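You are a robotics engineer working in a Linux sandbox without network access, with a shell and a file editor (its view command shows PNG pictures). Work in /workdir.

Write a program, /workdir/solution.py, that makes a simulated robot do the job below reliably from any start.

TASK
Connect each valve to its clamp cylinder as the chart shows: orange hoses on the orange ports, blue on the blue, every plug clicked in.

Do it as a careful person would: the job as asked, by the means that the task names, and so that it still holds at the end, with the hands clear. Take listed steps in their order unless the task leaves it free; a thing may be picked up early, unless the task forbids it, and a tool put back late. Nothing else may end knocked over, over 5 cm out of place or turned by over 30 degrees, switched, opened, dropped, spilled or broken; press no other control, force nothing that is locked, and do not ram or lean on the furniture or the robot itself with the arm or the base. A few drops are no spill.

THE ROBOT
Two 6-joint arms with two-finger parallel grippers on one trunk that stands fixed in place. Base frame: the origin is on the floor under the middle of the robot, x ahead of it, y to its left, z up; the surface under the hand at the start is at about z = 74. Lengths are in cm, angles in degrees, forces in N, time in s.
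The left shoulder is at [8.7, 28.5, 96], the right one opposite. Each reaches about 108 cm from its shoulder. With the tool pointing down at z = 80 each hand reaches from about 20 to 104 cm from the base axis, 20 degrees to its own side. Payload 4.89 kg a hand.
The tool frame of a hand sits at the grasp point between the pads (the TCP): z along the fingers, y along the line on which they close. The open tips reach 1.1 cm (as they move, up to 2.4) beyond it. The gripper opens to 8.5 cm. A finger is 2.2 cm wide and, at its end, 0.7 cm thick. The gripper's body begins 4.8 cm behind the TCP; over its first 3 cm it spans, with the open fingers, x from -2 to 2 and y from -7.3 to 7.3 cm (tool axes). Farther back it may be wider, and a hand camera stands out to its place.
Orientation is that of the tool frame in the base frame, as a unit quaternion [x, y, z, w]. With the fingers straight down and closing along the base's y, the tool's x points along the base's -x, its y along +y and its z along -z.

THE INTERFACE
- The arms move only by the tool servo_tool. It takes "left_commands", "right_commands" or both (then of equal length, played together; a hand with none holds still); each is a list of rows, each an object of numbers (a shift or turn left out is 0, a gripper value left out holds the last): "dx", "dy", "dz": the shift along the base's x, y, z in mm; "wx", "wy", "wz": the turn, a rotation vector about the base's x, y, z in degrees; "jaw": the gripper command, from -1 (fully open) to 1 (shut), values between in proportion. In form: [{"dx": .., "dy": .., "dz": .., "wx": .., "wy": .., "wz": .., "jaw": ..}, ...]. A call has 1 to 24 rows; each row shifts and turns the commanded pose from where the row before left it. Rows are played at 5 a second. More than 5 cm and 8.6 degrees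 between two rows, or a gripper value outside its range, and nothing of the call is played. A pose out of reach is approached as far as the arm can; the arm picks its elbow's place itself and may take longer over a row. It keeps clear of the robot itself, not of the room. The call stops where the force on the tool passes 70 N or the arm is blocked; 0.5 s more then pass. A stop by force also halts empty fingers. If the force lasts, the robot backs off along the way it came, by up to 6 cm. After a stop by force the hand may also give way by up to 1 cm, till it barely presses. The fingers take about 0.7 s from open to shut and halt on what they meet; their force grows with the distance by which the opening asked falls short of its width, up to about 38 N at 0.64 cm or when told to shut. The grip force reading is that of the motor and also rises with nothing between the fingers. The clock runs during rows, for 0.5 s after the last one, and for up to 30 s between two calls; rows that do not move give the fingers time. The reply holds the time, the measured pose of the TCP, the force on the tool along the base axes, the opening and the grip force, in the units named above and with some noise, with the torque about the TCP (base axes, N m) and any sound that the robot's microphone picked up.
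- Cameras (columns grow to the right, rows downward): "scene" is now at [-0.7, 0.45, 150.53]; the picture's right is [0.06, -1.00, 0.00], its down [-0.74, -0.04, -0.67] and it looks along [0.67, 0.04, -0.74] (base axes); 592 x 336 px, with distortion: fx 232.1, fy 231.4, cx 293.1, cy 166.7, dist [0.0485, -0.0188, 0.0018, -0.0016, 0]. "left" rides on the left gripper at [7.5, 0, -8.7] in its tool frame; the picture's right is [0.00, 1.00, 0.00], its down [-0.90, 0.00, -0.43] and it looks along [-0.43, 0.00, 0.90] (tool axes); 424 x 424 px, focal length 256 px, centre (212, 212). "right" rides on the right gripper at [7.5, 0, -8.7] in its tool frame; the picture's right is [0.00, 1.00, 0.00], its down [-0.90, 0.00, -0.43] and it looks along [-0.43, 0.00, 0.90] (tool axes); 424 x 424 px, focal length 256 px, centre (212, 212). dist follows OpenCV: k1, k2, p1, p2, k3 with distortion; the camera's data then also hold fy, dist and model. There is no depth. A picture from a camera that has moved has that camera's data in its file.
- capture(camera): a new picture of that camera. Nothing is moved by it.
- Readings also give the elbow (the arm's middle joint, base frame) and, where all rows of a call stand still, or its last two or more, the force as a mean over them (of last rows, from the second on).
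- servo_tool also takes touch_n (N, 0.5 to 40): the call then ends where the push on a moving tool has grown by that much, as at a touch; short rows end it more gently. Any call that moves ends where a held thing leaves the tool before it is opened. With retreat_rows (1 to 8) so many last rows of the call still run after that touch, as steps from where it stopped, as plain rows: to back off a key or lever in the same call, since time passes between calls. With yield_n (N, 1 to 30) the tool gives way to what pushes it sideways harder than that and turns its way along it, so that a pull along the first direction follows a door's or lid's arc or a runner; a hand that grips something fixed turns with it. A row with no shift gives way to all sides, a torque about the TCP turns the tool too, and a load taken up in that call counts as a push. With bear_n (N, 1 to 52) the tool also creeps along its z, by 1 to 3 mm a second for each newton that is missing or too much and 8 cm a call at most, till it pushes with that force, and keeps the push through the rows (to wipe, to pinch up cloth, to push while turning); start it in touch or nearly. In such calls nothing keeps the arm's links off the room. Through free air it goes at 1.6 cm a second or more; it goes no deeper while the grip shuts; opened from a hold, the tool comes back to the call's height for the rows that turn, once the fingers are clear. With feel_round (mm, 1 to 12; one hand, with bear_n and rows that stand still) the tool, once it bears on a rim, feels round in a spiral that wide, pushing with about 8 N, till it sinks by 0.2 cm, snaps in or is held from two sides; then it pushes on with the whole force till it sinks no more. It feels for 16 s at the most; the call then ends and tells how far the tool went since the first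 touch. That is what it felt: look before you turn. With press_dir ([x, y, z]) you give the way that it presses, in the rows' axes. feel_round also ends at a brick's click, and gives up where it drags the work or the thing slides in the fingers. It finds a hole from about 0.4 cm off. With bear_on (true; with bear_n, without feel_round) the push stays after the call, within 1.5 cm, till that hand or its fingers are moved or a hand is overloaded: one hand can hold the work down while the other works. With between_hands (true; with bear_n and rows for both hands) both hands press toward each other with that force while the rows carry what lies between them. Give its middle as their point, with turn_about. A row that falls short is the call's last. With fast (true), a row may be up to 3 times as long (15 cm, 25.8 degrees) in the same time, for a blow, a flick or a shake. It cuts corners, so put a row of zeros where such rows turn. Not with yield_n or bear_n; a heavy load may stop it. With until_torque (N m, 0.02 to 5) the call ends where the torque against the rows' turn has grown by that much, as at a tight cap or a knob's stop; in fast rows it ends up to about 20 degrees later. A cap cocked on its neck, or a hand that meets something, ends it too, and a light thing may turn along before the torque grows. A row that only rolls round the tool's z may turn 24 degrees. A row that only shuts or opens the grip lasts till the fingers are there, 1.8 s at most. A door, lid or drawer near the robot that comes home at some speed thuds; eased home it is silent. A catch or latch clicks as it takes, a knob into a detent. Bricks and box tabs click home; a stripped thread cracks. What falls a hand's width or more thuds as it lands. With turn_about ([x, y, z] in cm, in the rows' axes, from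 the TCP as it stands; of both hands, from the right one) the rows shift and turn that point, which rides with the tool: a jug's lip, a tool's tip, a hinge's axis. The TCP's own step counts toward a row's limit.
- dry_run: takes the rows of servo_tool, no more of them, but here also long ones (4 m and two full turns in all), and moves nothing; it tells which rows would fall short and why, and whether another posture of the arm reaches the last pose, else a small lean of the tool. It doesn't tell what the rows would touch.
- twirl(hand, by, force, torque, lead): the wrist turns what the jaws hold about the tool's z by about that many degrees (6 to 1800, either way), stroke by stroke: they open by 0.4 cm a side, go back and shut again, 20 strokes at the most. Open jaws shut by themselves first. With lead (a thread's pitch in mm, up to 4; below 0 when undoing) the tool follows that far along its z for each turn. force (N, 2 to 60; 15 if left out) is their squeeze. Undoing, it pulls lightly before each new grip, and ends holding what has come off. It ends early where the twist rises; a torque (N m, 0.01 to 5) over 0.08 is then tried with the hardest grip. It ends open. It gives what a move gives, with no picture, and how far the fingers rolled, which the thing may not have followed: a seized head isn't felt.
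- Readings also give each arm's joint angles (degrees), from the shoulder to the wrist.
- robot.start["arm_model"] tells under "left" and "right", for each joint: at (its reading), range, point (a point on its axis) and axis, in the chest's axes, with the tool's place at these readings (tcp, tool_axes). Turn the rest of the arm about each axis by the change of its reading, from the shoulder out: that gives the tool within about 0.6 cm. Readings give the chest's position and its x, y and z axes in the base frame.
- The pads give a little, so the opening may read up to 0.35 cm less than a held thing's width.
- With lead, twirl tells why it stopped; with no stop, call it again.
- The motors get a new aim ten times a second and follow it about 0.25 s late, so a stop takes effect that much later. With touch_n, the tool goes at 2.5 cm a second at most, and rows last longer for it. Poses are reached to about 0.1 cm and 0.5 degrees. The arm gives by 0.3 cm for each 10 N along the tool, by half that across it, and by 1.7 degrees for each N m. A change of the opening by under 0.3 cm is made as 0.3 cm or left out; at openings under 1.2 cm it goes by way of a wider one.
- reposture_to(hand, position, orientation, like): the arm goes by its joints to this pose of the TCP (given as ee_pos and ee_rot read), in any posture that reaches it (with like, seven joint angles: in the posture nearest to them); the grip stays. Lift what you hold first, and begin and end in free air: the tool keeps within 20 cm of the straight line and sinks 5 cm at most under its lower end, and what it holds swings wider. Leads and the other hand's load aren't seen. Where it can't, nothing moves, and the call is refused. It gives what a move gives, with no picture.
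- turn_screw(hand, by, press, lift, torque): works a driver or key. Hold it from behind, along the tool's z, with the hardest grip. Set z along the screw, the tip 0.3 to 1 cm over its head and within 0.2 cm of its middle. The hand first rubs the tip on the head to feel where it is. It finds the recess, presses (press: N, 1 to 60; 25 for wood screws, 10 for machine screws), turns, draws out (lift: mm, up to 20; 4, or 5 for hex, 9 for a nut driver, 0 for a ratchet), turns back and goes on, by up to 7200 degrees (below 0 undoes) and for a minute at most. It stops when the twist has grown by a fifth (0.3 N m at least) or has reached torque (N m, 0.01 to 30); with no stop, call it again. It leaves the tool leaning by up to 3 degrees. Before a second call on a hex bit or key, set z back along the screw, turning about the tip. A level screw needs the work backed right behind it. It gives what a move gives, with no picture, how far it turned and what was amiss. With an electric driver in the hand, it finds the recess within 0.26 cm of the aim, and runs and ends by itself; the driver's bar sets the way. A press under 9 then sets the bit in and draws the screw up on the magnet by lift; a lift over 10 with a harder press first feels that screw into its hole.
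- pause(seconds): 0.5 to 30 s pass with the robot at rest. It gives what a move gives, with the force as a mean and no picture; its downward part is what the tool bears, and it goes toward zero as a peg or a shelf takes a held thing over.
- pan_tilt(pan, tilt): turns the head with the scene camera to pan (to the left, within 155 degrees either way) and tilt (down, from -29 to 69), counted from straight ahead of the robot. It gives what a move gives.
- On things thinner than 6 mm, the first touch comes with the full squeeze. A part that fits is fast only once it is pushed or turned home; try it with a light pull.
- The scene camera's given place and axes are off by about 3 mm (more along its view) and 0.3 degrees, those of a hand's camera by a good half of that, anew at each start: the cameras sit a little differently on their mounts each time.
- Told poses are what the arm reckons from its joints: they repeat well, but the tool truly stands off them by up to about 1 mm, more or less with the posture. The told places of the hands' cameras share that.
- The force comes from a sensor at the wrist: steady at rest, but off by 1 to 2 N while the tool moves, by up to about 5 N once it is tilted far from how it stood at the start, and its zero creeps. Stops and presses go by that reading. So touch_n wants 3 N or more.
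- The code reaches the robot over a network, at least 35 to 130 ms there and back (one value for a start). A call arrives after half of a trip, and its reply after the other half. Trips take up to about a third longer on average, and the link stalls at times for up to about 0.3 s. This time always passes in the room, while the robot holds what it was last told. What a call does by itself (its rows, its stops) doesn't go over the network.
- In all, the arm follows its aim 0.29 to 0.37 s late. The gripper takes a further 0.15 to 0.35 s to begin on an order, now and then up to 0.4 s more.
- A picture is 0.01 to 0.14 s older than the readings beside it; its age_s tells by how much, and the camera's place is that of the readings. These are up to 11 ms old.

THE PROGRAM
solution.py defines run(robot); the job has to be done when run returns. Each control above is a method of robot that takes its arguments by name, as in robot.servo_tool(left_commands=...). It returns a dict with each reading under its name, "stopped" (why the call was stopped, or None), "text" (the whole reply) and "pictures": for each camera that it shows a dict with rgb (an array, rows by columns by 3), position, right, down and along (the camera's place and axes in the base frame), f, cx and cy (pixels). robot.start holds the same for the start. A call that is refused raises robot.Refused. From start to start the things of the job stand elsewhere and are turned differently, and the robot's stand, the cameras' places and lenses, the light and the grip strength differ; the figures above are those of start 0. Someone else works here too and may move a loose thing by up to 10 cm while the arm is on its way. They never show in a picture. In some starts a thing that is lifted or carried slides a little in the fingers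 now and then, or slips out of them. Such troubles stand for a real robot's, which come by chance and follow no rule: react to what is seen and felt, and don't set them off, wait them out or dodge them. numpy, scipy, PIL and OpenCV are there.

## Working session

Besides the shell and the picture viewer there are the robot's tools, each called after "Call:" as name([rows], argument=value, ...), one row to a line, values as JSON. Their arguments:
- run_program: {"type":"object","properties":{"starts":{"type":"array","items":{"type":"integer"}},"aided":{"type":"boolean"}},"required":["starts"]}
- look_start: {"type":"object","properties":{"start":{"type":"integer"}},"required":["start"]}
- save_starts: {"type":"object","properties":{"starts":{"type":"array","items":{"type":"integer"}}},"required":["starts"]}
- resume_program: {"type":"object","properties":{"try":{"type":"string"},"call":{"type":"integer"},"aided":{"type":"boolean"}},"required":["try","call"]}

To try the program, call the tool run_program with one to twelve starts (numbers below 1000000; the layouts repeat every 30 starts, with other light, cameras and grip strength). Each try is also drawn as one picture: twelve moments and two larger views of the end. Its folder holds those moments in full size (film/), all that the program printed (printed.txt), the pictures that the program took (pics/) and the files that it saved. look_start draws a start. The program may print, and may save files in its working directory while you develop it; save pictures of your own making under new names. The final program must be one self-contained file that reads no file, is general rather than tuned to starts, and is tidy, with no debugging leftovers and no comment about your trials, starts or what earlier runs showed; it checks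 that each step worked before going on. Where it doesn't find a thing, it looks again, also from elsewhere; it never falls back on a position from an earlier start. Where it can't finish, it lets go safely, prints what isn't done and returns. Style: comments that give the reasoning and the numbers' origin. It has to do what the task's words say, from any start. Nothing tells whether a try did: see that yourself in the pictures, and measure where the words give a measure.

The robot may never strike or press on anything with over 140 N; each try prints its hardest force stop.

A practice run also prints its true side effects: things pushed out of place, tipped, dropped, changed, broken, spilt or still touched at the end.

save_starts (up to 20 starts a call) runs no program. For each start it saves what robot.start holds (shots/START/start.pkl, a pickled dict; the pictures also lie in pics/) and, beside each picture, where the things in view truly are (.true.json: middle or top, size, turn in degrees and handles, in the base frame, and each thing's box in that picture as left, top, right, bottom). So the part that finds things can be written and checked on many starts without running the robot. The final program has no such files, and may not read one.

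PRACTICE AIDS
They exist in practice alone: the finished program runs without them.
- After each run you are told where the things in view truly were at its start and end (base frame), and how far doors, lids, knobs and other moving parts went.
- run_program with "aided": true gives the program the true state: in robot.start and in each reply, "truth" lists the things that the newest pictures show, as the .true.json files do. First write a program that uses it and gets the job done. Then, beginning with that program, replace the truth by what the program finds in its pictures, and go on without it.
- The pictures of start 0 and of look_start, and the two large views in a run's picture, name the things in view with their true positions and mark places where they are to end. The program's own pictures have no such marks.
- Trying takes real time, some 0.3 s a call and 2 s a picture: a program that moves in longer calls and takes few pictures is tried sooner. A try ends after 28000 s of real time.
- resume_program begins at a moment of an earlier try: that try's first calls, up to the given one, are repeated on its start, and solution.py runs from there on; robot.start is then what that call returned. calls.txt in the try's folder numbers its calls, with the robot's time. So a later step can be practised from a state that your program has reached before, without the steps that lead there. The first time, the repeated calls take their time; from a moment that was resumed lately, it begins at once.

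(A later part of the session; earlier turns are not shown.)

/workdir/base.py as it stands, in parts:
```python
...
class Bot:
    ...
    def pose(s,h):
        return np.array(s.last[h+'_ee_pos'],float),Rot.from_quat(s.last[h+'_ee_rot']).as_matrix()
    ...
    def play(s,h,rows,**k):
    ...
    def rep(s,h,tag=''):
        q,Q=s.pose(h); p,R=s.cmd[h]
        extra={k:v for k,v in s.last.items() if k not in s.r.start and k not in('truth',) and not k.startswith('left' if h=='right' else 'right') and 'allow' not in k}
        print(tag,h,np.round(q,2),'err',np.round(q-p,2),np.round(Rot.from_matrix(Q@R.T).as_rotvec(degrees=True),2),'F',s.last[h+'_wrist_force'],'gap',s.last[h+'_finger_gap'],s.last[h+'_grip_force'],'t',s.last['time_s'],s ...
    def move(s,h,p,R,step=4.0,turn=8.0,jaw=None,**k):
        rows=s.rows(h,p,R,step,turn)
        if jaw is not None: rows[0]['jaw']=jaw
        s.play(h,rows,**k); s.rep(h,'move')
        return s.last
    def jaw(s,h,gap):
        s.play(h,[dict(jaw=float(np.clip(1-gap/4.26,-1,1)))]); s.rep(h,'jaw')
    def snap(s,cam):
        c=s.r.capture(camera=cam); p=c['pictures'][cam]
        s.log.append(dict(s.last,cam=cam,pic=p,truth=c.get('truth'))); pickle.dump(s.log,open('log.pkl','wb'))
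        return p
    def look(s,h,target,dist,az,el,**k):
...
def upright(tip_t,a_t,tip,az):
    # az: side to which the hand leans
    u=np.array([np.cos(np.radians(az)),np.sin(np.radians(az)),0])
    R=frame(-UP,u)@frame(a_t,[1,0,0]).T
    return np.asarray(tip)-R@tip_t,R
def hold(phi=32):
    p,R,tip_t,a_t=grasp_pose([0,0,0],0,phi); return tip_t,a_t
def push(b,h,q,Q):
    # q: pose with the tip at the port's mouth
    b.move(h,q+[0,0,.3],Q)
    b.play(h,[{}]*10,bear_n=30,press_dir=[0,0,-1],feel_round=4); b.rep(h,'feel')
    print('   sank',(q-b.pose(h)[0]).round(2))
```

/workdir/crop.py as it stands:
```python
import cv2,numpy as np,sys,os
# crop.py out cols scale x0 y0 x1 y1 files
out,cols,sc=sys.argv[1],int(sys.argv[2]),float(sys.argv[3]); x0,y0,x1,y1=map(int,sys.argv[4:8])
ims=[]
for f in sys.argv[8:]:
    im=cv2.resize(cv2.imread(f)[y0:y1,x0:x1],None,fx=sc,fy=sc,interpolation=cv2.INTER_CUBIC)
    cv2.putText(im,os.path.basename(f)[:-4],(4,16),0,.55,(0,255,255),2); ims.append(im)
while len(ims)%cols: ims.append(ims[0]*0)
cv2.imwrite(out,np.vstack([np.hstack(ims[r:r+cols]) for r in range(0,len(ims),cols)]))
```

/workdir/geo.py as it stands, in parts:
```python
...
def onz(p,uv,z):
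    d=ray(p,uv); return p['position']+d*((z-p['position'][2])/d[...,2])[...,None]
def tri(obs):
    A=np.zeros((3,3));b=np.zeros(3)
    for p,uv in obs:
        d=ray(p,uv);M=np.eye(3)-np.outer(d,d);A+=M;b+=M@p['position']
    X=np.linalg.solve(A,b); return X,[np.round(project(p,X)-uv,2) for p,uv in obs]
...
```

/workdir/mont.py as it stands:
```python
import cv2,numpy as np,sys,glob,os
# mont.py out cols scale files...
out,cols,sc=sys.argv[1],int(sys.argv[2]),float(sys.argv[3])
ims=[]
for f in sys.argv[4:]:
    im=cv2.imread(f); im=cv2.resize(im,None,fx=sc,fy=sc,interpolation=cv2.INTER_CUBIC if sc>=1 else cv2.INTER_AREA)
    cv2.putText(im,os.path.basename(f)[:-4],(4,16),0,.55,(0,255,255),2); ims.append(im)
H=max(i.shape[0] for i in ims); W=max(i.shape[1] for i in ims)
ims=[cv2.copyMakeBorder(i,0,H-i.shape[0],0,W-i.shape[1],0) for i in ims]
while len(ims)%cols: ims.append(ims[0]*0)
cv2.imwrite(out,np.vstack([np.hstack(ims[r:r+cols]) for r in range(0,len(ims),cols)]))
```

View /workdir/v/a.png

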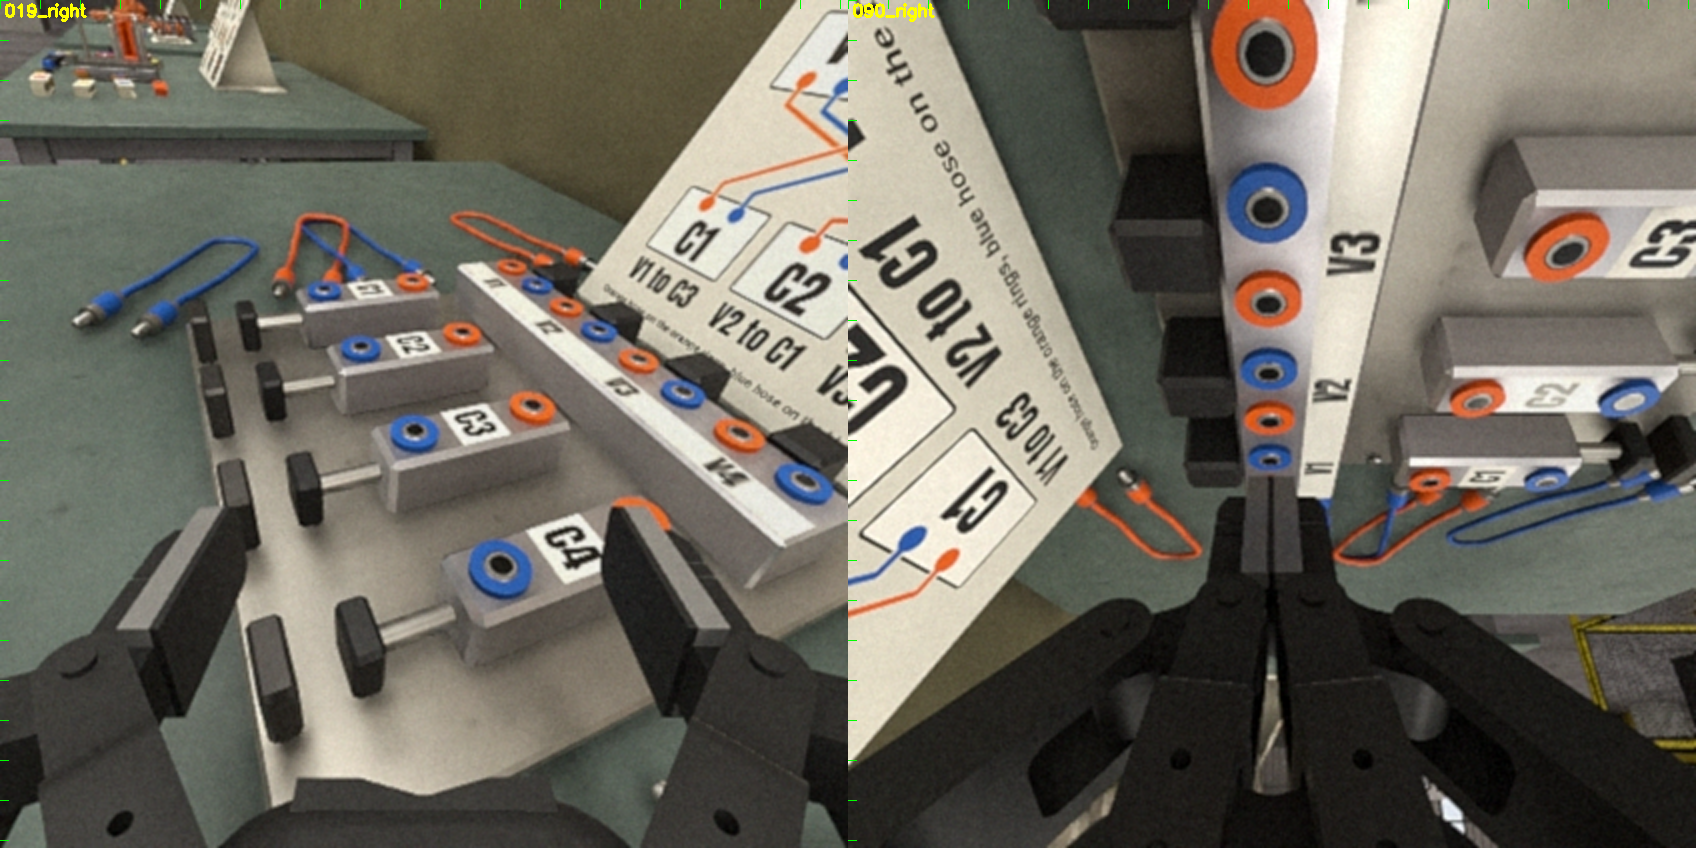

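```bash
cd /workdir; cat >> base.py <<'E'
def hold2(phi=38,z0=1.7):
    f=np.radians(phi); a=np.array([np.sin(f),0,np.cos(f)])
    return np.array([0,0,z0])+a*(1.1*np.sin(f)+(2.35-z0)*np.cos(f)+.5+1.3),a
E
cat > e4.py <<'E'
def run(robot):
    b=Bot(robot); h='right'
    tip_t,a_t=hold2()
    q,Q=upright(tip_t,a_t,[63.9,-13.45,74.1],180)
    b.move(h,q+Q@[4,0,-12],Q,jaw=.1)
    b.move(h,q+Q@[1,0,-4],Q)
    b.snap(h)
    b.move(h,q,Q,step=1)
    b.snap(h)
    b.jaw(h,0)
    b.snap(h)
    if b.last['right_finger_gap']<1: return
    b.move(h,q+[0,-2,10],Q)
    b.snap(h)
    q,Q=upright(tip_t,a_t,[74,-12,85],270)
    b.move(h,q,Q); b.snap('scene')
    q,Q=upright(tip_t,a_t,[74.85,3.1,79],270)
    b.move(h,q+[0,0,5],Q); b.snap('scene');b.snap(h)
    push(b,h,q,Q)
    b.snap(h)
    b.jaw(h,2.8); q,Q=b.pose(h)
    b.move(h,q+Q@[0,0,-16],Q)
    b.look(h,[70,0,86],34,180,50)
    b.snap('scene')
    b.look(h,[66,0,86],30,180,80)
E
cat base.py e4.py > solution.py
```

```text
(no output)
```

Call:
resume_program(try="runs/006_start0", call=63, aided=true)

```text
start 0: the program ran to its end; ended at 86 s after 24 calls; force stops 0; side effects: none; picture: runs/009_start0/film.png
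truly, at the start (base frame, cm): orange air hose middle [49.6, -29.5, 74.4]; orange hose plug middle [48.0, -18.4, 74.8], turned -4.0 degrees; orange hose plug middle [52.6, -18.7, 74.8], turned -4.0 degrees; blue air hose middle [52.2, 34.0, 74.4]; blue hose plug middle [44.2, 26.2, 74.8], turned 146.0 degrees; blue hose plug middle [48.0, 23.6, 74.8], turned 146.0 degrees; orange air hose middle [64.0, 37.4, 74.6]; orange hose plug middle [58.2, 27.7, 74.8], turned 160.0 degrees; orange hose plug middle [62.2, 26.4, 74.8], turned 159.0 degrees; blue air hose middle [60.8, -27.7, 74.4]; blue hose plug middle [57.6, -17.0, 74.8], turned 5.0 degrees; blue hose plug middle [62.1, -16.6, 74.8], turned 5.0 degrees; orange air hose middle [74.0, -28.1, 74.4]; orange hose plug middle [66.4, -19.7, 74.8], turned 30.0 degrees; orange hose plug middle [71.1, -17.2, 74.8], turned 27.0 degrees; blue air hose middle [66.7, 37.9, 74.5]
truly, at the end (base frame, cm): orange air hose middle [70.2, -1.4, 90.4]; orange hose plug middle [74.9, 3.0, 80.8], turned 150.0 degrees; orange hose plug middle [65.8, -7.0, 80.1], turned 59.0 degrees; blue air hose middle [52.2, 34.0, 74.4]; blue hose plug middle [44.2, 26.2, 74.8], turned 146.0 degrees; blue hose plug middle [48.0, 23.6, 74.8], turned 146.0 degrees; orange air hose middle [64.0, 37.4, 74.6]; orange hose plug middle [58.2, 27.7, 74.8], turned 160.0 degrees; orange hose plug middle [62.2, 26.4, 74.8], turned 159.0 degrees; blue air hose middle [60.8, -27.7, 74.4]; blue hose plug middle [57.6, -17.0, 74.8], turned 4.0 degrees; blue hose plug middle [62.1, -16.6, 74.8], turned 5.0 degrees; orange air hose middle [74.0, -28.1, 74.4]; orange hose plug middle [66.4, -19.7, 74.8], turned 30.0 degrees; orange hose plug middle [71.1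, -17.2, 74.8], turned 27.0 degrees; blue air hose middle [66.7, 37.9, 74.5]
5, -1.1, 1.2] gap 3.83 0.0 t 52.4 [23.8, 24.0, 0.0, 134.0, 194.0, 104.2, 18.9] {}
move right [ 59.6  -13.42  80.97] err [-0.    0.03  0.  ] [ 0.03 -0.17  0.25] F [-1.6, -1.4, 1.5] gap 3.83 0.1 t 53.7 [20.2, 35.1, 0.0, 124.6, 196.2, 102.1, 16.0] {}
move right [ 62.83 -13.41  78.41] err [-0.02  0.04 -0.02] [ 0.07 -0.28  0.15] F [-1.9, -1.7, 1.7] gap 3.83 0.1 t 55.5 [18.9, 40.5, 0.0, 119.8, 197.0, 101.4, 14.9] {}
jaw right [ 62.83 -13.4   78.41] err [-0.02  0.05 -0.02] [ 0.07 -0.28  0.15] F [-1.8, -1.4, 1.3] gap 1.6 37.6 t 57.0 [18.9, 40.5, 0.0, 119.8, 197.1, 101.4, 14.9] {'right_mean force': [-1.8, -1.4, 1.39]}
move right [ 62.82 -15.47  88.37] err [-0.03 -0.02 -0.06] [ 0.03 -0.17  0.25] F [-0.7, -1.2, 0.6] gap 1.6 37.3 t 58.4 [16.6, 25.7, 0.0, 121.5, 184.3, 100.0, 13.0] {}
move right [ 74.   -13.08  89.37] err [ 0.   -0.03  0.04] [0.23 0.02 0.18] F [-0.6, 0.7, -0.9] gap 1.6 38.0 t 61.6 [0.5, 36.8, 0.0, 86.7, 123.7, 51.8, -89.6] {}
move right [74.86  2.07 88.34] err [0.01 0.02 0.01] [ 0.05 -0.    0.26] F [-0.1, -0.1, -0.6] gap 1.6 38.3 t 63.2 [12.6, 45.2, 0.0, 75.9, 130.7, 52.9, -74.4] {}
move right [74.84  2.03 83.67] err [-0.01 -0.02  0.04] [0.2  0.05 0.1 ] F [-0.3, 0.0, 0.4] gap 1.6 38.0 t 64.5 [12.6, 48.7, 0.0, 77.2, 135.5, 52.9, -74.3] {}
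STOP stopped in row 10 (right hand): it sank and bears again, or is held from two sides; the commanded pose is now the measured one
feel right [74.98  1.96 82.67] err [0. 0. 0.] [0. 0. 0.] F [0.8, 1.2, 0.8] gap 1.6 37.8 t 77.6 [12.2, 49.9, 0.0, 76.7, 135.2, 51.9, -73.7] {'right_mean force': [0.18, 0.12, 9.28], 'the right tool went since the first touch': [0.11, -0.03, -0.38], 'stopped in row 10 (right hand)': 'it sank and bears again, or is held from two sides; the commanded pose is now the measured one'}
   sank [-0.13  0.09  0.66]
jaw right [74.99  1.95 82.67] err [ 0.01 -0.01  0.  ] [0.03 0.13 0.13] F [0.7, 0.5, -0.4] gap 2.76 0.2 t 79.0 [12.2, 49.9, 0.0, 76.7, 135.2, 51.9, -73.7] {'right_mean force': [0.53, 0.65, -0.1]}
move right [75.3  -8.12 95.08] err [ 0.05 -0.02 -0.03] [ 0.08 -0.08 -0.03] F [-0.2, 0.5, -0.3] gap 2.76 0.1 t 80.7 [4.3, 36.6, 0.0, 78.5, 117.5, 51.1, -83.7] {}
move right [5.7670e+01 2.0000e-02 1.0554e+02] err [0.08 0.02 0.02] [ 0.2  -0.    0.26] F [-0.6, 0.1, 0.3] gap 2.76 0.0 t 83.8 [30.1, 17.4, 0.0, 87.1, 117.4, 97.1, 29.1] {}
move right [6.577e+01 1.000e-02 1.051e+02] err [ 0.06  0.01 -0.06] [ 0.24 -0.01  0.08] F [0.5, 0.0, -0.3] gap 2.76 0.1 t 85.5 [22.5, 42.1, 0.0, 43.0, 70.9, 84.1, 21.6] {}
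```

```bash
cd /workdir; R=runs/009_start0; P=$R/pics; python3 mont.py v/a.png 4 1 $(ls $P/*right.png | tail -n 8); python3 crop.py v/b.png 3 3 230 70 430 230 $(ls $P/*scene.png | tail -n 3)
```

```text
(no output)
```

View /workdir/v/a.png

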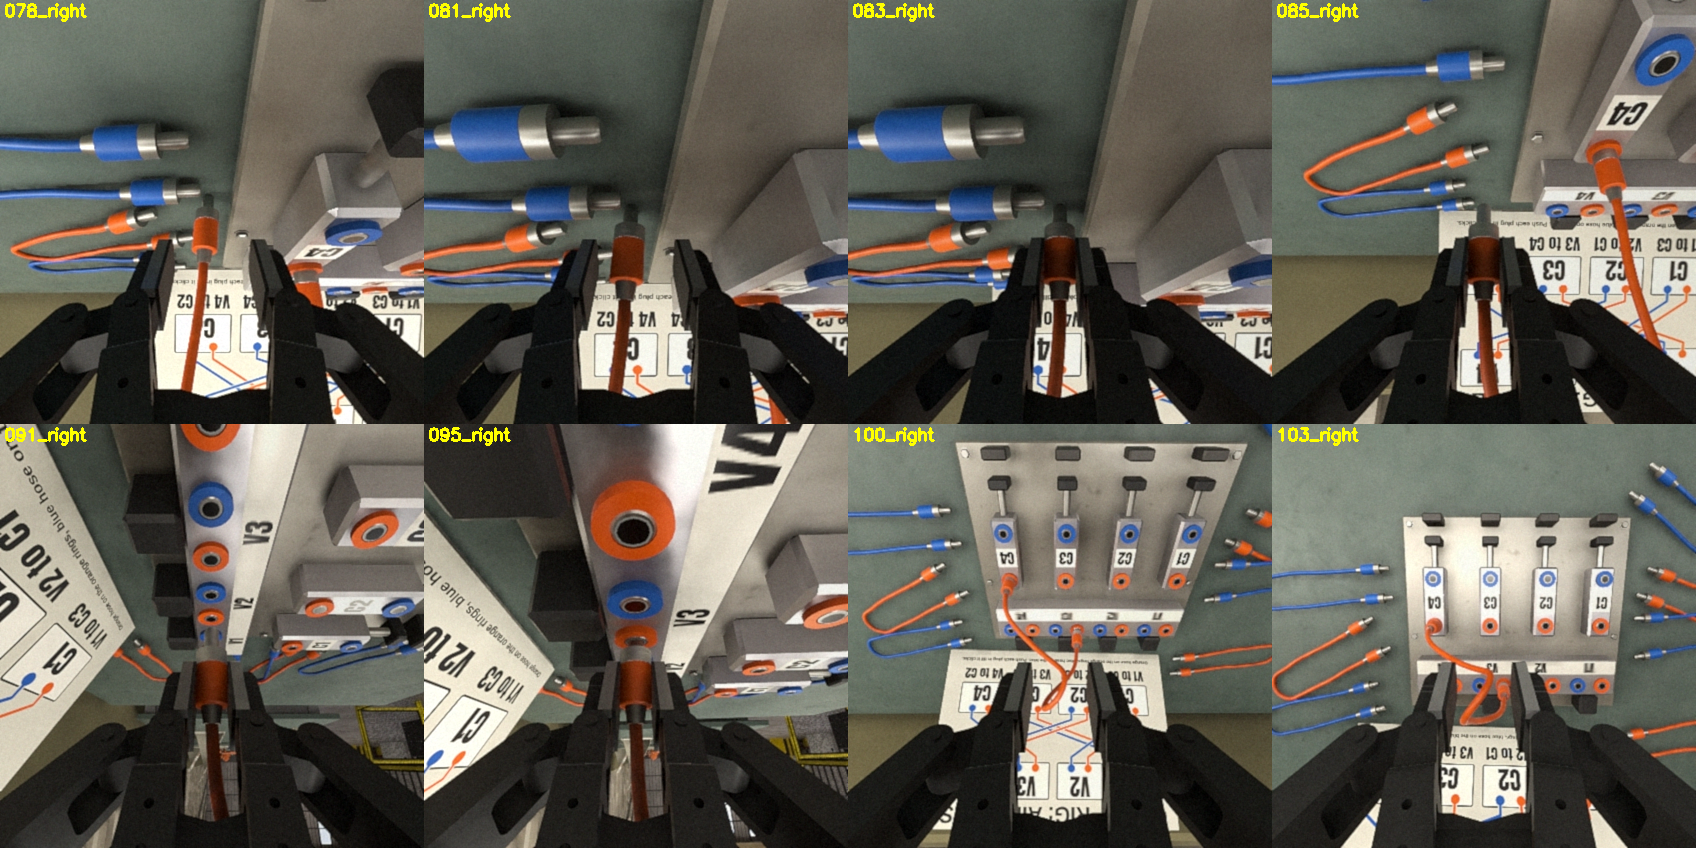

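```bash
cd /workdir; python3 - <<'E'
from geo import *
L=pickle.load(open('runs/009_start0/log.pkl','rb'))
for l in L:
  print(l['cam'],l['time_s'],l['right_ee_pos'],l['right_ee_rot'])
  for t in l['truth']:
    if 'orange' in t['name'] and t['centre'][2]>76 and t['centre'][:2]!=[65.8,-7.0]: print('   ',t)
# chart corners
L=pickle.load(open('runs/004_start0/log.pkl','rb'))
s=pickle.load(open('shots/0/start.pkl','rb'))['pictures']
for uv in [(470,470),(903,487)]:
    print(onz(s['scene'],np.array(uv)/5+[170,50]-.4,74))
print(tri([(s['scene'],np.array((866,254))/5+[170,50]-.4),(s['right'],423-(np.array((1167-848,109))/2-.25))]))
print(tri([(s['scene'],np.array((854,363))/5+[170,50]-.4),(s['right'],423-(np.array((1178-848,240))/2-.25))]))
print(tri([(s['scene'],np.array((625,351))/5+[170,50]-.4),(s['left'],423-(np.array((798,227))/2-.25))]))
for uv in [(470,130),(945,150)]:
    print([onz(s['scene'],np.array(uv)/5+[170,50]-.4,z).round(1) for z in (95,97,99,101)])
E
```

```text
right 53.7 [59.6, -13.42, 80.97] [-0.002, 0.945, 0.001, 0.327]
    {'name': 'orange air hose', 'centre': [64.1, -12.2, 89.0], 'corners': [[65.8, -7.0, 82.4], [62.2, -16.0, 93.6], [62.2, -16.0, 93.6], [65.9, -7.2, 85.3]], 'top_z': 96.4}
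    {'name': 'orange hose plug', 'centre': [63.8, -13.7, 76.5], 'size': [1.6, 1.6, 5.0], 'yaw': 62.0, 'tilt': 6, 'foot_top_z': [73.9, 79.1]}
right 55.5 [62.83, -13.41, 78.41] [-0.001, 0.945, 0.001, 0.328]
    {'name': 'orange air hose', 'centre': [64.1, -12.2, 89.0], 'corners': [[65.8, -7.0, 82.4], [62.2, -16.0, 93.6], [62.2, -16.0, 93.6], [65.9, -7.2, 85.3]], 'top_z': 96.4}
    {'name': 'orange hose plug', 'centre': [63.8, -13.7, 76.5], 'size': [1.6, 1.6, 5.0], 'yaw': 62.0, 'tilt': 6, 'foot_top_z': [73.9, 79.1]}
right 57.0 [62.83, -13.4, 78.41] [-0.001, 0.945, 0.001, 0.328]
    {'name': 'orange air hose', 'centre': [64.1, -11.9, 89.0], 'corners': [[65.8, -7.0, 83.1], [62.1, -15.6, 93.6], [62.1, -15.6, 93.6], [66.0, -7.3, 86.0]], 'top_z': 96.4}
    {'name': 'orange hose plug', 'centre': [63.8, -13.4, 76.5], 'size': [1.6, 1.6, 5.0], 'yaw': 61.0, 'tilt': 5, 'foot_top_z': [73.9, 79.1]}
right 58.4 [62.82, -15.47, 88.37] [-0.002, 0.945, 0.001, 0.327]
    {'name': 'orange air hose', 'centre': [65.6, -9.0, 93.6], 'corners': [[67.3, -4.6, 97.8], [63.5, -15.4, 89.5], [63.6, -15.5, 88.8], [67.4, -4.6, 97.1]], 'top_z': 100.6}
    {'name': 'orange hose plug', 'centre': [63.8, -15.4, 86.5], 'size': [1.6, 1.6, 5.0], 'yaw': 61.0, 'tilt': 5, 'foot_top_z': [83.9, 89.1]}
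scene 61.6 [74.0, -13.08, 89.37] [0.669, -0.667, -0.232, -0.231]
    {'name': 'orange air hose', 'centre': [68.7, -7.7, 93.8], 'corners': [[66.3, -3.5, 97.6], [65.8, -7.0, 83.1], [74.0, -12.4, 90.4], [74.0, -12.3, 89.7]], 'top_z': 100.6}
    {'name': 'orange hose plug', 'centre': [74.0, -12.1, 87.4], 'size': [1.6, 1.6, 5.0], 'yaw': 151.0, 'tilt': 5, 'foot_top_z': [84.9, 90.0]}
scene 63.2 [74.86, 2.07, 88.34] [0.67, -0.667, -0.231, -0.23]
    {'name': 'orange air hose', 'centre': [68.6, -2.2, 92.8], 'corners': [[74.9, 2.9, 88.7], [64.6, -1.3, 97.1], [65.9, -7.0, 82.4], [74.9, 2.9, 88.7]], 'top_z': 98.8}
    {'name': 'orange hose plug', 'centre': [74.9, 3.0, 86.4], 'size': [1.6, 1.6, 5.0], 'yaw': 151.0, 'tilt': 5, 'foot_top_z': [83.8, 89.0]}
right 63.2 [74.86, 2.07, 88.34] [0.67, -0.667, -0.231, -0.23]
    {'name': 'orange air hose', 'centre': [68.6, -2.2, 92.8], 'corners': [[74.9, 2.9, 88.7], [64.6, -1.3, 97.1], [65.9, -7.0, 82.4], [74.9, 2.9, 88.7]], 'top_z': 98.8}
    {'name': 'orange hose plug', 'centre': [74.8, 3.0, 86.4], 'size': [1.6, 1.6, 5.0], 'yaw': 151.0, 'tilt': 5, 'foot_top_z': [83.8, 89.0]}
right 77.6 [74.98, 1.96, 82.67] [-0.66, 0.674, 0.243, 0.228]
    {'name': 'orange air hose', 'centre': [70.1, -1.5, 90.4], 'corners': [[75.0, 2.7, 83.1], [65.9, -7.0, 82.4], [65.9, -7.0, 82.4], [75.0, 2.7, 83.1]], 'top_z': 97.2}
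    {'name': 'orange hose plug', 'centre': [75.0, 2.9, 80.8], 'size': [1.6, 1.6, 5.0], 'yaw': 150.0, 'tilt': 5, 'foot_top_z': [78.2, 83.4]}
right 83.8 [57.67, 0.02, 105.54] [-0.002, 0.992, 0.002, 0.127]
    {'name': 'orange air hose', 'centre': [70.2, -1.4, 90.4], 'corners': [[75.0, 2.8, 83.1], [65.9, -7.0, 82.4], [65.9, -7.0, 82.4], [75.0, 2.8, 83.1]], 'top_z': 97.3}
    {'name': 'orange hose plug', 'centre': [74.9, 3.0, 80.8], 'size': [1.6, 1.6, 5.0], 'yaw': 150.0, 'tilt': 4, 'foot_top_z': [78.2, 83.4]}
scene 83.8 [57.67, 0.02, 105.54] [-0.002, 0.992, 0.002, 0.127]
    {'name': 'orange air hose', 'centre': [70.2, -1.4, 90.4], 'corners': [[75.0, 2.8, 83.1], [65.9, -7.0, 82.4], [65.9, -7.0, 82.4], [75.0, 2.8, 83.1]], 'top_z': 97.3}
    {'name': 'orange hose plug', 'centre': [74.9, 3.0, 80.8], 'size': [1.6, 1.6, 5.0], 'yaw': 150.0, 'tilt': 4, 'foot_top_z': [78.2, 83.4]}
right 85.5 [65.77, 0.01, 105.1] [-0.001, 0.991, 0.002, -0.134]
    {'name': 'orange air hose', 'centre': [70.2, -1.4, 90.4], 'corners': [[75.0, 2.8, 83.1], [65.9, -7.0, 82.4], [65.9, -7.0, 82.4], [75.0, 2.8, 83.1]], 'top_z': 97.3}
    {'name': 'orange hose plug', 'centre': [74.9, 3.0, 80.8], 'size': [1.6, 1.6, 5.0], 'yaw': 150.0, 'tilt': 4, 'foot_top_z': [78.2, 83.4]}
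[83.40967574 19.71313114 74.        ]
[ 83.35511884 -22.36742704  74.        ]
(array([ 92.91935419, -16.56093103,  93.42644055]), [array([ 0.01, -0.2 ]), array([-0.13, -0.66])])
(array([ 88.28881636, -16.3962151 ,  84.88475834]), [array([-0.07, -0.19]), array([-0.28, -0.52])])
(array([90.28923278,  4.93167196, 83.66848731]), [array([-0.04,  0.23]), array([-0.31,  0.63])])
[array([110.7,  21.5,  95. ]), array([106.6,  20.8,  97. ]), array([102.6,  20. ,  99. ]), array([ 98.6,  19.2, 101. ])]
[array([109.2, -25.3,  95. ]), array([105.2, -24.4,  97. ]), array([101.2, -23.4,  99. ]), array([ 97.3, -22.5, 101. ])]
```

```bash
cd /workdir; sed -n 76,82p runs/009_start0/calls.txt; cat > e6.py <<'E'
def run(robot):
    b=Bot(robot); h='right'
    tip_t,a_t=hold2()
    q,Q=b.pose(h)
    for f in (30,40):
        b.play(h,[{}]*8,bear_n=f,press_dir=[0,0,-1]); b.rep(h,'bear%d'%f); print(b.last['right_torque'])
        if b.last.get('heard'): break
    else:
        q,Q=b.pose(h); t=Q@tip_t
        rows=[dict(wx=1.5)]*2+[dict(wx=-1.5)]*4+[dict(wx=1.5)]*2+[dict(wy=1.5)]*2+[dict(wy=-1.5)]*4+[dict(wy=1.5)]*2
        b.play(h,rows,bear_n=30,press_dir=[0,0,-1],turn_about=list(t)); b.rep(h,'wiggle')
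    b.snap(h)
    for f in (10,20,30,40):
        b.play(h,[dict(dz=3)]*8,touch_n=f); b.rep(h,'pull%d'%f)
        if not b.last['stopped']: break
        b.cmd[h]=b.pose(h)
    b.snap(h)
E
cat base.py e6.py > solution.py
```

```text
76 63.3 s capture
77 63.3 s capture
78 64.5 s servo_tool
79 77.6 s servo_tool
80 77.6 s capture
81 79.0 s servo_tool
82 80.7 s servo_tool
```

Call:
resume_program(try="runs/009_start0", call=79, aided=true)

```text
start 0: the program ran to its end; ended at 91 s after 7 calls; force stops 0; side effects: orange hose a is still touched; picture: runs/010_start0/film.png
truly, at the start (base frame, cm): orange air hose middle [49.6, -29.5, 74.4]; orange hose plug middle [48.0, -18.4, 74.8], turned -4.0 degrees; orange hose plug middle [52.6, -18.7, 74.8], turned -4.0 degrees; blue air hose middle [52.2, 34.0, 74.4]; blue hose plug middle [44.2, 26.2, 74.8], turned 146.0 degrees; blue hose plug middle [48.0, 23.6, 74.8], turned 146.0 degrees; orange air hose middle [64.0, 37.4, 74.6]; orange hose plug middle [58.2, 27.7, 74.8], turned 160.0 degrees; orange hose plug middle [62.2, 26.4, 74.8], turned 159.0 degrees; blue air hose middle [60.8, -27.7, 74.4]; blue hose plug middle [57.6, -17.0, 74.8], turned 5.0 degrees; blue hose plug middle [62.1, -16.6, 74.8], turned 5.0 degrees; orange air hose middle [74.0, -28.1, 74.4]; orange hose plug middle [66.4, -19.7, 74.8], turned 30.0 degrees; orange hose plug middle [71.1, -17.2, 74.8], turned 27.0 degrees; blue air hose middle [66.7, 37.9, 74.5]
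truly, at the end (base frame, cm): orange air hose middle [69.7, -1.5, 91.2]; orange hose plug middle [75.0, 2.9, 82.6], turned 150.0 degrees; orange hose plug middle [65.8, -7.0, 80.1], turned 59.0 degrees; blue air hose middle [52.2, 34.0, 74.4]; blue hose plug middle [44.2, 26.2, 74.8], turned 146.0 degrees; blue hose plug middle [48.0, 23.6, 74.8], turned 146.0 degrees; orange air hose middle [64.0, 37.4, 74.6]; orange hose plug middle [58.2, 27.7, 74.8], turned 160.0 degrees; orange hose plug middle [62.2, 26.4, 74.8], turned 159.0 degrees; blue air hose middle [60.8, -27.7, 74.4]; blue hose plug middle [57.6, -17.0, 74.8], turned 4.0 degrees; blue hose plug middle [62.1, -16.6, 74.8], turned 5.0 degrees; orange air hose middle [74.0, -28.1, 74.4]; orange hose plug middle [66.4, -19.7, 74.8], turned 30.0 degrees; orange hose plug middle [71.1, -17.2, 74.8], turned 27.0 degrees; blue air hose middle [66.7, 37.9, 74.5]
bear30 right [75.    1.89 82.64] err [0. 0. 0.] [0. 0. 0.] F [-6.8, -0.3, 29.9] gap 1.6 37.9 t 79.9 [11.9, 50.2, 0.0, 76.8, 135.5, 51.0, -74.2] {}
[0.18, 0.32, 0.17]
bear40 right [75.01  1.89 82.59] err [0. 0. 0.] [0. 0. 0.] F [-9.1, -0.5, 39.3] gap 1.6 37.8 t 82.2 [11.9, 50.3, 0.0, 76.8, 135.7, 50.7, -74.3] {}
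[0.28, 0.39, 0.18]
wiggle right [74.97  2.06 81.96] err [0. 0. 0.] [0. 0. 0.] F [-8.6, 1.5, 30.0] gap 1.6 37.8 t 86.1 [12.1, 50.7, 0.0, 77.0, 136.8, 51.2, -73.9] {'heard': 'snap'}
STOP stopped in row 8 (right hand): the force on the tool changed by as much as was asked; the commanded pose now lies on the row's line, as far along as the tool got
pull10 right [74.97  2.1  82.03] err [0. 0. 0.] [0. 0. 0.] F [0.2, 3.2, 0.2] gap 1.6 37.3 t 88.5 [12.4, 50.5, 0.0, 76.9, 136.4, 52.0, -73.4] {'stopped in row 8 (right hand)': "the force on the tool changed by as much as was asked; the commanded pose now lies on the row's line, as far along as the tool got"}
pull20 right [75.04  1.94 84.36] err [ 0.07 -0.16 -0.07] [0.03 0.13 0.13] F [-0.1, 0.5, -0.2] gap 1.6 38.1 t 90.8 [12.2, 48.6, 0.0, 76.4, 133.7, 51.9, -73.5] {'heard': 'pop'}
```

```bash
cd /workdir; cat > e7.py <<'E'
def run(robot):
    b=Bot(robot); h='right'
    tip_t,a_t=hold()
    def show(tag):
        b.snap('scene'); 
        p,R=b.pose(h); print(tag,'A centre',(p+R@(tip_t-2.5*a_t)).round(1),'axis',(R@a_t).round(2))
        for t in b.log[-1]['truth']:
            if 'orange' in t['name'] and t['centre'][2]>77: print('     ',{k:v for k,v in t.items() if k not in('size','box','name')})
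    q,Q=b.pose(h)
    b.move(h,q+[0,0,20],Q); show('level')
    b.move(h,[45,-8,108],Q); show('level2'); b.r.pause(seconds=1); show('again')
    q,Q=upright(tip_t,a_t,[45,-4,104],270)
    for az in (120,190,270):
        q,Q=upright(tip_t,a_t,[48,-4,100],az)
        b.move(h,q,Q); show('upright%d'%az)
    b.r.pause(seconds=1); show('again')
    for ang in (25,50,75,-25,-50):
        T=Rot.from_rotvec([0,ang,0],degrees=True).as_matrix(); tip=np.array([48,-4,100.])
        b.move(h,tip-T@Q@tip_t,T@Q); show('roll%d'%ang)
    for ang in (25,50):
        T=Rot.from_rotvec([-ang,0,0],degrees=True).as_matrix(); tip=np.array([48,-4,100.])
        b.move(h,tip-T@Q@tip_t,T@Q); show('pitch%d'%ang)
E
cat base.py e7.py > solution.py
```

```text
(no output)
```

Call:
resume_program(try="runs/005_start0", call=9, aided=true)

```text
start 0: the program ran to its end; ended at 38 s after 28 calls; force stops 0; side effects: orange hose b is still touched; picture: runs/011_start0/film.png
truly, at the start (base frame, cm): orange air hose middle [49.6, -29.5, 74.4]; orange hose plug middle [48.0, -18.4, 74.8], turned -4.0 degrees; orange hose plug middle [52.6, -18.7, 74.8], turned -4.0 degrees; blue air hose middle [52.2, 34.0, 74.4]; blue hose plug middle [44.2, 26.2, 74.8], turned 146.0 degrees; blue hose plug middle [48.0, 23.6, 74.8], turned 146.0 degrees; orange air hose middle [64.0, 37.4, 74.6]; orange hose plug middle [58.2, 27.7, 74.8], turned 160.0 degrees; orange hose plug middle [62.2, 26.4, 74.8], turned 159.0 degrees; blue air hose middle [60.8, -27.7, 74.4]; blue hose plug middle [57.6, -17.0, 74.8], turned 5.0 degrees; blue hose plug middle [62.1, -16.6, 74.8], turned 5.0 degrees; orange air hose middle [74.0, -28.1, 74.4]; orange hose plug middle [66.4, -19.7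, 74.8], turned 30.0 degrees; orange hose plug middle [71.1, -17.2, 74.8], turned 27.0 degrees; blue air hose middle [66.7, 37.9, 74.5]
truly, at the end (base frame, cm): orange air hose middle [49.4, 10.5, 97.7]; orange hose plug middle [51.4, 9.5, 81.8], turned -109.0 degrees; orange hose plug middle [48.1, -2.0, 101.6], turned 179.0 degrees; blue air hose middle [52.2, 34.0, 74.4]; blue hose plug middle [44.2, 26.2, 74.8], turned 146.0 degrees; blue hose plug middle [48.0, 23.6, 74.8], turned 146.0 degrees; orange air hose middle [64.0, 37.4, 74.6]; orange hose plug middle [58.2, 27.7, 74.8], turned 160.0 degrees; orange hose plug middle [62.2, 26.4, 74.8], turned 159.0 degrees; blue air hose middle [60.8, -27.7, 74.4]; blue hose plug middle [57.6, -17.0, 74.8], turned 5.0 degrees; blue hose plug middle [62.1, -16.6, 74.8], turned 5.0 degrees; orange air hose middle [74.0, -28.1, 74.4]; orange hose plug middle [66.4, -19.7, 74.8], turned 30.0 degrees; orange hose plug middle [71.1, -17.2, 74.8], turned 27.0 degrees; blue air hose middle [66.7, 37.9, 74.5]
101.2], [52.8, -4.0, 101.2], [68.9, -3.0, 95.0]], 'top_z': 101.6}
      {'centre': [60.6, -3.5, 77.7], 'yaw': -177.0, 'tilt': 16, 'foot_top_z': [75.0, 80.3]}
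      {'centre': [50.6, -4.0, 100.6], 'yaw': 175.0, 'tilt': 75, 'foot_top_z': [99.2, 102.1]}
move right [ 46.19  -5.5  103.94] err [ 0.07 -0.02 -0.09] [-0.09 -0.04 -0.15] F [-0.8, -0.1, 0.1] gap 1.6 37.3 t 33.0 [17.1, -5.8, 0.0, 128.5, 155.7, 66.5, -73.1] {}
roll-25 A centre [ 47.   -4.  102.2] axis [ 0.42 -0.   -0.91]
      {'centre': [44.4, -1.5, 111.4], 'corners': [[42.0, -0.5, 118.0], [42.3, -2.3, 111.9], [46.0, -4.0, 104.3], [46.5, -0.1, 117.0]], 'top_z': 119.0}
      {'centre': [44.5, -1.6, 99.8], 'yaw': -174.0, 'tilt': 5, 'foot_top_z': [97.2, 102.3]}
      {'centre': [47.0, -4.1, 102.2], 'yaw': 178.0, 'tilt': 25, 'foot_top_z': [99.6, 104.8]}
move right [ 44.61  -5.49 102.77] err [ 0.02 -0.01 -0.09] [-0.06 -0.16 -0.04] F [-1.4, -0.9, 0.9] gap 1.6 37.9 t 34.6 [22.1, 0.4, 0.0, 141.5, 197.8, 75.8, -75.6] {}
roll-50 A centre [ 46.1  -4.  101.5] axis [ 0.77 -0.   -0.64]
      {'centre': [35.7, -1.8, 104.6], 'corners': [[29.9, -1.1, 108.9], [29.8, -1.7, 107.5], [44.3, -4.0, 103.1], [44.3, -4.0, 103.1]], 'top_z': 109.8}
      {'centre': [37.8, -1.5, 92.9], 'yaw': -163.0, 'tilt': 10, 'foot_top_z': [90.3, 95.6]}
      {'centre': [46.0, -4.1, 101.6], 'yaw': 178.0, 'tilt': 50, 'foot_top_z': [99.3, 103.8]}
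move right [ 48.08  -3.41 104.61] err [ 0.08  0.05 -0.05] [-0.11 -0.09  0.08] F [-0.3, -0.2, -0.4] gap 1.6 37.7 t 36.8 [26.3, 7.6, 0.0, 97.3, 108.0, 83.9, -63.7] {}
pitch25 A centre [ 48.1  -2.9 102.2] axis [ 0.   -0.42 -0.91]
      {'centre': [52.9, 6.5, 103.9], 'corners': [[54.8, 11.4, 108.4], [48.0, -1.9, 104.4], [48.0, -1.9, 104.4], [56.3, 11.0, 106.0]], 'top_z': 109.3}
      {'centre': [54.2, 5.0, 89.3], 'yaw': -147.0, 'tilt': 10, 'foot_top_z': [86.7, 92.0]}
      {'centre': [48.1, -2.9, 102.3], 'yaw': 179.0, 'tilt': 26, 'foot_top_z': [99.7, 104.9]}
move right [ 48.04  -1.46 103.89] err [ 0.04  0.08 -0.1 ] [-0.31 -0.24  0.04] F [-0.2, -0.7, -0.6] gap 1.6 38.0 t 38.4 [36.8, 19.3, 0.0, 81.4, 89.8, 104.7, -51.8] {}
pitch50 A centre [ 48.1  -2.  101.5] axis [ 0.   -0.77 -0.64]
      {'centre': [49.3, 10.5, 97.7], 'corners': [[49.8, 16.1, 98.2], [48.4, 15.8, 100.6], [48.1, -0.2, 103.0], [48.1, -0.2, 103.0]], 'top_z': 104.5}
      {'centre': [51.4, 9.6, 81.7], 'yaw': -109.0, 'tilt': 10, 'foot_top_z': [79.1, 84.4]}
      {'centre': [48.1, -2.0, 101.6], 'yaw': 179.0, 'tilt': 51, 'foot_top_z': [99.4, 103.8]}
```

```bash
cd /workdir; R=runs/011_start0; P=$R/pics; cut -c1-260 $R/printed.txt; python3 crop.py v/b.png 5 1.6 210 40 450 240 $(ls $P/*scene.png | tail -n 14)
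```

```text
move right [ 52.41 -20.58 104.22] err [ 0.01  0.02 -0.04] [ 0.11 -0.04 -0.11] F [0.0, 0.2, -0.6] gap 1.6 37.6 t 11.4 [-16.1, -1.7, 0.0, 119.5, 99.3, 34.0, 68.0] {}
level A centre [ 52.6 -18.6 102.7] axis [ 0.07  1.   -0.  ]
      {'centre': [52.2, -31.2, 93.1], 'corners': [[52.4, -21.0, 102.8], [52.4, -21.0, 102.8], [53.2, -36.2, 92.0], [54.8, -35.8, 95.1]], 'top_z': 102.8}
      {'centre': [52.5, -18.7, 102.8], 'yaw': -4.0, 'tilt': 90, 'foot_top_z': [102.0, 103.6]}
move right [ 45.06  -7.97 107.99] err [ 0.06  0.03 -0.01] [ 0.11 -0.04 -0.11] F [0.1, 0.3, 0.0] gap 1.6 38.5 t 13.0 [0.2, -9.4, 0.0, 127.3, 124.8, 32.3, 98.1] {}
level2 A centre [ 45.2  -6.  106.5] axis [ 0.07  1.   -0.  ]
      {'centre': [43.4, -16.3, 95.9], 'corners': [[45.0, -8.4, 106.6], [40.2, -11.8, 82.7], [43.5, -21.5, 94.3], [45.3, -21.6, 97.4]], 'top_z': 106.6}
      {'centre': [40.0, -10.8, 80.6], 'yaw': 80.0, 'tilt': 27, 'foot_top_z': [77.9, 83.3]}
      {'centre': [45.2, -6.1, 106.6], 'yaw': -4.0, 'tilt': 90, 'foot_top_z': [105.8, 107.4]}
again A centre [ 45.2  -6.  106.5] axis [ 0.07  1.   -0.  ]
      {'centre': [46.6, -18.5, 95.7], 'corners': [[45.0, -8.4, 106.6], [45.0, -8.4, 106.6], [48.4, -22.6, 94.5], [49.3, -22.2, 97.1]], 'top_z': 106.6}
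      {'centre': [44.8, -20.4, 78.0], 'yaw': 118.0, 'tilt': 1, 'foot_top_z': [75.5, 80.6]}
      {'centre': [45.2, -6.1, 106.6], 'yaw': -4.0, 'tilt': 90, 'foot_top_z': [105.7, 107.4]}
move right [ 47.35  -2.73 104.36] err [ 0.09 -0.01 -0.09] [ 0.05  0.04 -0.17] F [-0.6, -1.2, 0.3] gap 1.6 37.6 t 17.8 [42.6, 16.7, 0.0, 88.8, 97.6, 121.0, 105.0] {}
upright120 A centre [ 48.1  -4.  102.4] axis [-0.  0. -1.]
      {'centre': [41.9, -8.3, 107.3], 'corners': [[48.1, -3.9, 104.8], [37.3, -11.1, 110.2], [37.3, -11.2, 110.9], [48.1, -3.9, 104.8]], 'top_z': 113.8}
      {'centre': [41.8, -7.8, 93.2], 'yaw': 30.0, 'tilt': 10, 'foot_top_z': [90.6, 95.8]}
      {'centre': [48.0, -3.9, 102.5], 'yaw': 29.0, 'tilt': 1, 'foot_top_z': [100.0, 105.0]}
move right [ 46.59  -4.24 104.36] err [ 0.05  0.02 -0.09] [0.09 0.09 0.05] F [-0.9, -1.1, 0.2] gap 1.6 38.3 t 20.4 [34.5, -0.1, 0.0, 118.3, 147.8, 102.5, 21.2] {}
upright190 A centre [ 48.   -4.  102.4] axis [-0.  0. -1.]
      {'centre': [51.0, -11.0, 107.4], 'corners': [[48.0, -3.9, 104.8], [48.0, -3.9, 104.8], [52.6, -16.1, 110.2], [52.6, -16.1, 110.9]], 'top_z': 113.9}
      {'centre': [50.9, -10.7, 93.2], 'yaw': 104.0, 'tilt': 10, 'foot_top_z': [90.6, 95.9]}
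      {'centre': [48.0, -4.0, 102.5], 'yaw': 99.0, 'tilt': 1, 'foot_top_z': [100.0, 105.0]}
move right [ 48.11  -5.4  104.39] err [ 0.11  0.08 -0.06] [-0.08  0.23  0.07] F [-0.4, 0.8, -0.9] gap 1.6 37.6 t 23.1 [13.4, 0.6, 0.0, 111.8, 120.4, 59.0, -74.5] {}
upright270 A centre [ 48.1  -3.9 102.4] axis [-0. -0. -1.]
      {'centre': [55.5, -2.1, 107.4], 'corners': [[60.8, -1.3, 111.1], [48.1, -4.0, 104.8], [48.1, -4.0, 104.8], [60.8, -1.3, 110.4]], 'top_z': 114.0}
      {'centre': [55.5, -2.1, 93.3], 'yaw': -176.0, 'tilt': 10, 'foot_top_z': [90.7, 95.9]}
      {'centre': [48.1, -4.0, 102.5], 'yaw': 179.0, 'tilt': 1, 'foot_top_z': [100.0, 105.0]}
again A centre [ 48.1  -3.9 102.4] axis [-0. -0. -1.]
      {'centre': [55.7, -2.7, 107.4], 'corners': [[61.0, -2.2, 111.0], [48.1, -4.0, 104.8], [48.1, -4.0, 104.8], [61.0, -2.2, 110.3]], 'top_z': 113.9}
      {'centre': [55.7, -2.9, 93.2], 'yaw': -178.0, 'tilt': 9, 'foot_top_z': [90.6, 95.8]}
      {'centre': [48.1, -4.0, 102.5], 'yaw': 179.0, 'tilt': 1, 'foot_top_z': [100.0, 105.0]}
move right [ 50.    -5.43 103.95] err [ 0.12  0.05 -0.08] [-0.09  0.    0.23] F [0.6, 0.6, -1.3] gap 1.6 38.2 t 26.3 [10.9, 12.8, 0.0, 94.7, 89.1, 54.1, -78.0] {}
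roll25 A centre [ 49.2  -4.  102.2] axis [-0.42 -0.   -0.91]
      {'centre': [59.7, -3.0, 103.3], 'corners': [[65.4, -2.6, 106.2], [50.1, -4.0, 104.3], [50.1, -4.0, 104.3], [65.5, -2.7, 105.5]], 'top_z': 109.0}
      {'centre': [58.6, -3.2, 88.3], 'yaw': -178.0, 'tilt': 13, 'foot_top_z': [85.6, 90.9]}
      {'centre': [49.2, -4.0, 102.3], 'yaw': 179.0, 'tilt': 25, 'foot_top_z': [99.6, 104.9]}
move right [ 51.49  -5.43 102.75] err [ 0.08  0.05 -0.11] [-0.05  0.14  0.32] F [0.9, 1.2, -1.5] gap 1.6 37.9 t 27.9 [9.5, 27.5, 0.0, 78.2, 60.1, 51.2, -82.3] {}
roll50 A centre [ 50.   -4.  101.5] axis [-0.77 -0.   -0.64]
      {'centre': [62.3, -3.2, 98.3], 'corners': [[68.0, -2.8, 100.2], [51.8, -4.0, 103.1], [51.8, -4.0, 103.1], [68.0, -2.8, 100.2]], 'top_z': 105.1}
      {'centre': [61.1, -3.5, 82.3], 'yaw': -177.0, 'tilt': 12, 'foot_top_z': [79.7, 84.9]}
      {'centre': [50.0, -4.0, 101.6], 'yaw': 178.0, 'tilt': 50, 'foot_top_z': [99.3, 103.8]}
move right [ 52.4   -5.47 101.12] err [ 0.1   0.01 -0.03] [-0.02  0.13 -0.01] F [1.2, 0.9, -2.0] gap 1.6 37.2 t 29.5 [8.7, 42.5, 0.0, 64.4, 33.5, 49.6, -87.0] {}
roll75 A centre [ 50.5  -4.  100.6] axis [-0.97  0.   -0.26]
      {'centre': [63.0, -3.3, 93.9], 'corners': [[68.9, -3.0, 95.0], [52.8, -4.0, 101.2], [52.8, -4.0, 101.2], [68.9, -3.0, 95.0]], 'top_z': 101.6}
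      {'centre': [60.6, -3.5, 77.7], 'yaw': -177.0, 'tilt': 16, 'foot_top_z': [75.0, 80.3]}
      {'centre': [50.6, -4.0, 100.6], 'yaw': 175.0, 'tilt': 75, 'foot_top_z': [99.2, 102.1]}
move right [ 46.19  -5.5  103.94] err [ 0.07 -0.02 -0.09] [-0.09 -0.04 -0.15] F [-0.8, -0.1, 0.1] gap 1.6 37.3 t 33.0 [17.1, -5.8, 0.0, 128.5, 155.7, 66.5, -73.1] {}
roll-25 A centre [ 47.   -4.  102.2] axis [ 0.42 -0.   -0.91]
      {'centre': [44.4, -1.5, 111.4], 'corners': [[42.0, -0.5, 118.0], [42.3, -2.3, 111.9], [46.0, -4.0, 104.3], [46.5, -0.1, 117.0]], 'top_z': 119.0}
      {'centre': [44.5, -1.6, 99.8], 'yaw': -174.0, 'tilt': 5, 'foot_top_z': [97.2, 102.3]}
      {'centre': [47.0, -4.1, 102.2], 'yaw': 178.0, 'tilt': 25, 'foot_top_z': [99.6, 104.8]}
move right [ 44.61  -5.49 102.77] err [ 0.02 -0.01 -0.09] [-0.06 -0.16 -0.04] F [-1.4, -0.9, 0.9] gap 1.6 37.9 t 34.6 [22.1, 0.4, 0.0, 141.5, 197.8, 75.8, -75.6] {}
roll-50 A centre [ 46.1  -4.  101.5] axis [ 0.77 -0.   -0.64]
      {'centre': [35.7, -1.8, 104.6], 'corners': [[29.9, -1.1, 108.9], [29.8, -1.7, 107.5], [44.3, -4.0, 103.1], [44.3, -4.0, 103.1]], 'top_z': 109.8}
      {'centre': [37.8, -1.5, 92.9], 'yaw': -163.0, 'tilt': 10, 'foot_top_z': [90.3, 95.6]}
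      {'centre': [46.0, -4.1, 101.6], 'yaw': 178.0, 'tilt': 50, 'foot_top_z': [99.3, 103.8]}
move right [ 48.08  -3.41 104.61] err [ 0.08  0.05 -0.05] [-0.11 -0.09  0.08] F [-0.3, -0.2, -0.4] gap 1.6 37.7 t 36.8 [26.3, 7.6, 0.0, 97.3, 108.0, 83.9, -63.7] {}
pitch25 A centre [ 48.1  -2.9 102.2] axis [ 0.   -0.42 -0.91]
      {'centre': [52.9, 6.5, 103.9], 'corners': [[54.8, 11.4, 108.4], [48.0, -1.9, 104.4], [48.0, -1.9, 104.4], [56.3, 11.0, 106.0]], 'top_z': 109.3}
      {'centre': [54.2, 5.0, 89.3], 'yaw': -147.0, 'tilt': 10, 'foot_top_z': [86.7, 92.0]}
      {'centre': [48.1, -2.9, 102.3], 'yaw': 179.0, 'tilt': 26, 'foot_top_z': [99.7, 104.9]}
move right [ 48.04  -1.46 103.89] err [ 0.04  0.08 -0.1 ] [-0.31 -0.24  0.04] F [-0.2, -0.7, -0.6] gap 1.6 38.0 t 38.4 [36.8, 19.3, 0.0, 81.4, 89.8, 104.7, -51.8] {}
pitch50 A centre [ 48.1  -2.  101.5] axis [ 0.   -0.77 -0.64]
      {'centre': [49.3, 10.5, 97.7], 'corners': [[49.8, 16.1, 98.2], [48.4, 15.8, 100.6], [48.1, -0.2, 103.0], [48.1, -0.2, 103.0]], 'top_z': 104.5}
      {'centre': [51.4, 9.6, 81.7], 'yaw': -109.0, 'tilt': 10, 'foot_top_z': [79.1, 84.4]}
      {'centre': [48.1, -2.0, 101.6], 'yaw': 179.0, 'tilt': 51, 'foot_top_z': [99.4, 103.8]}
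```

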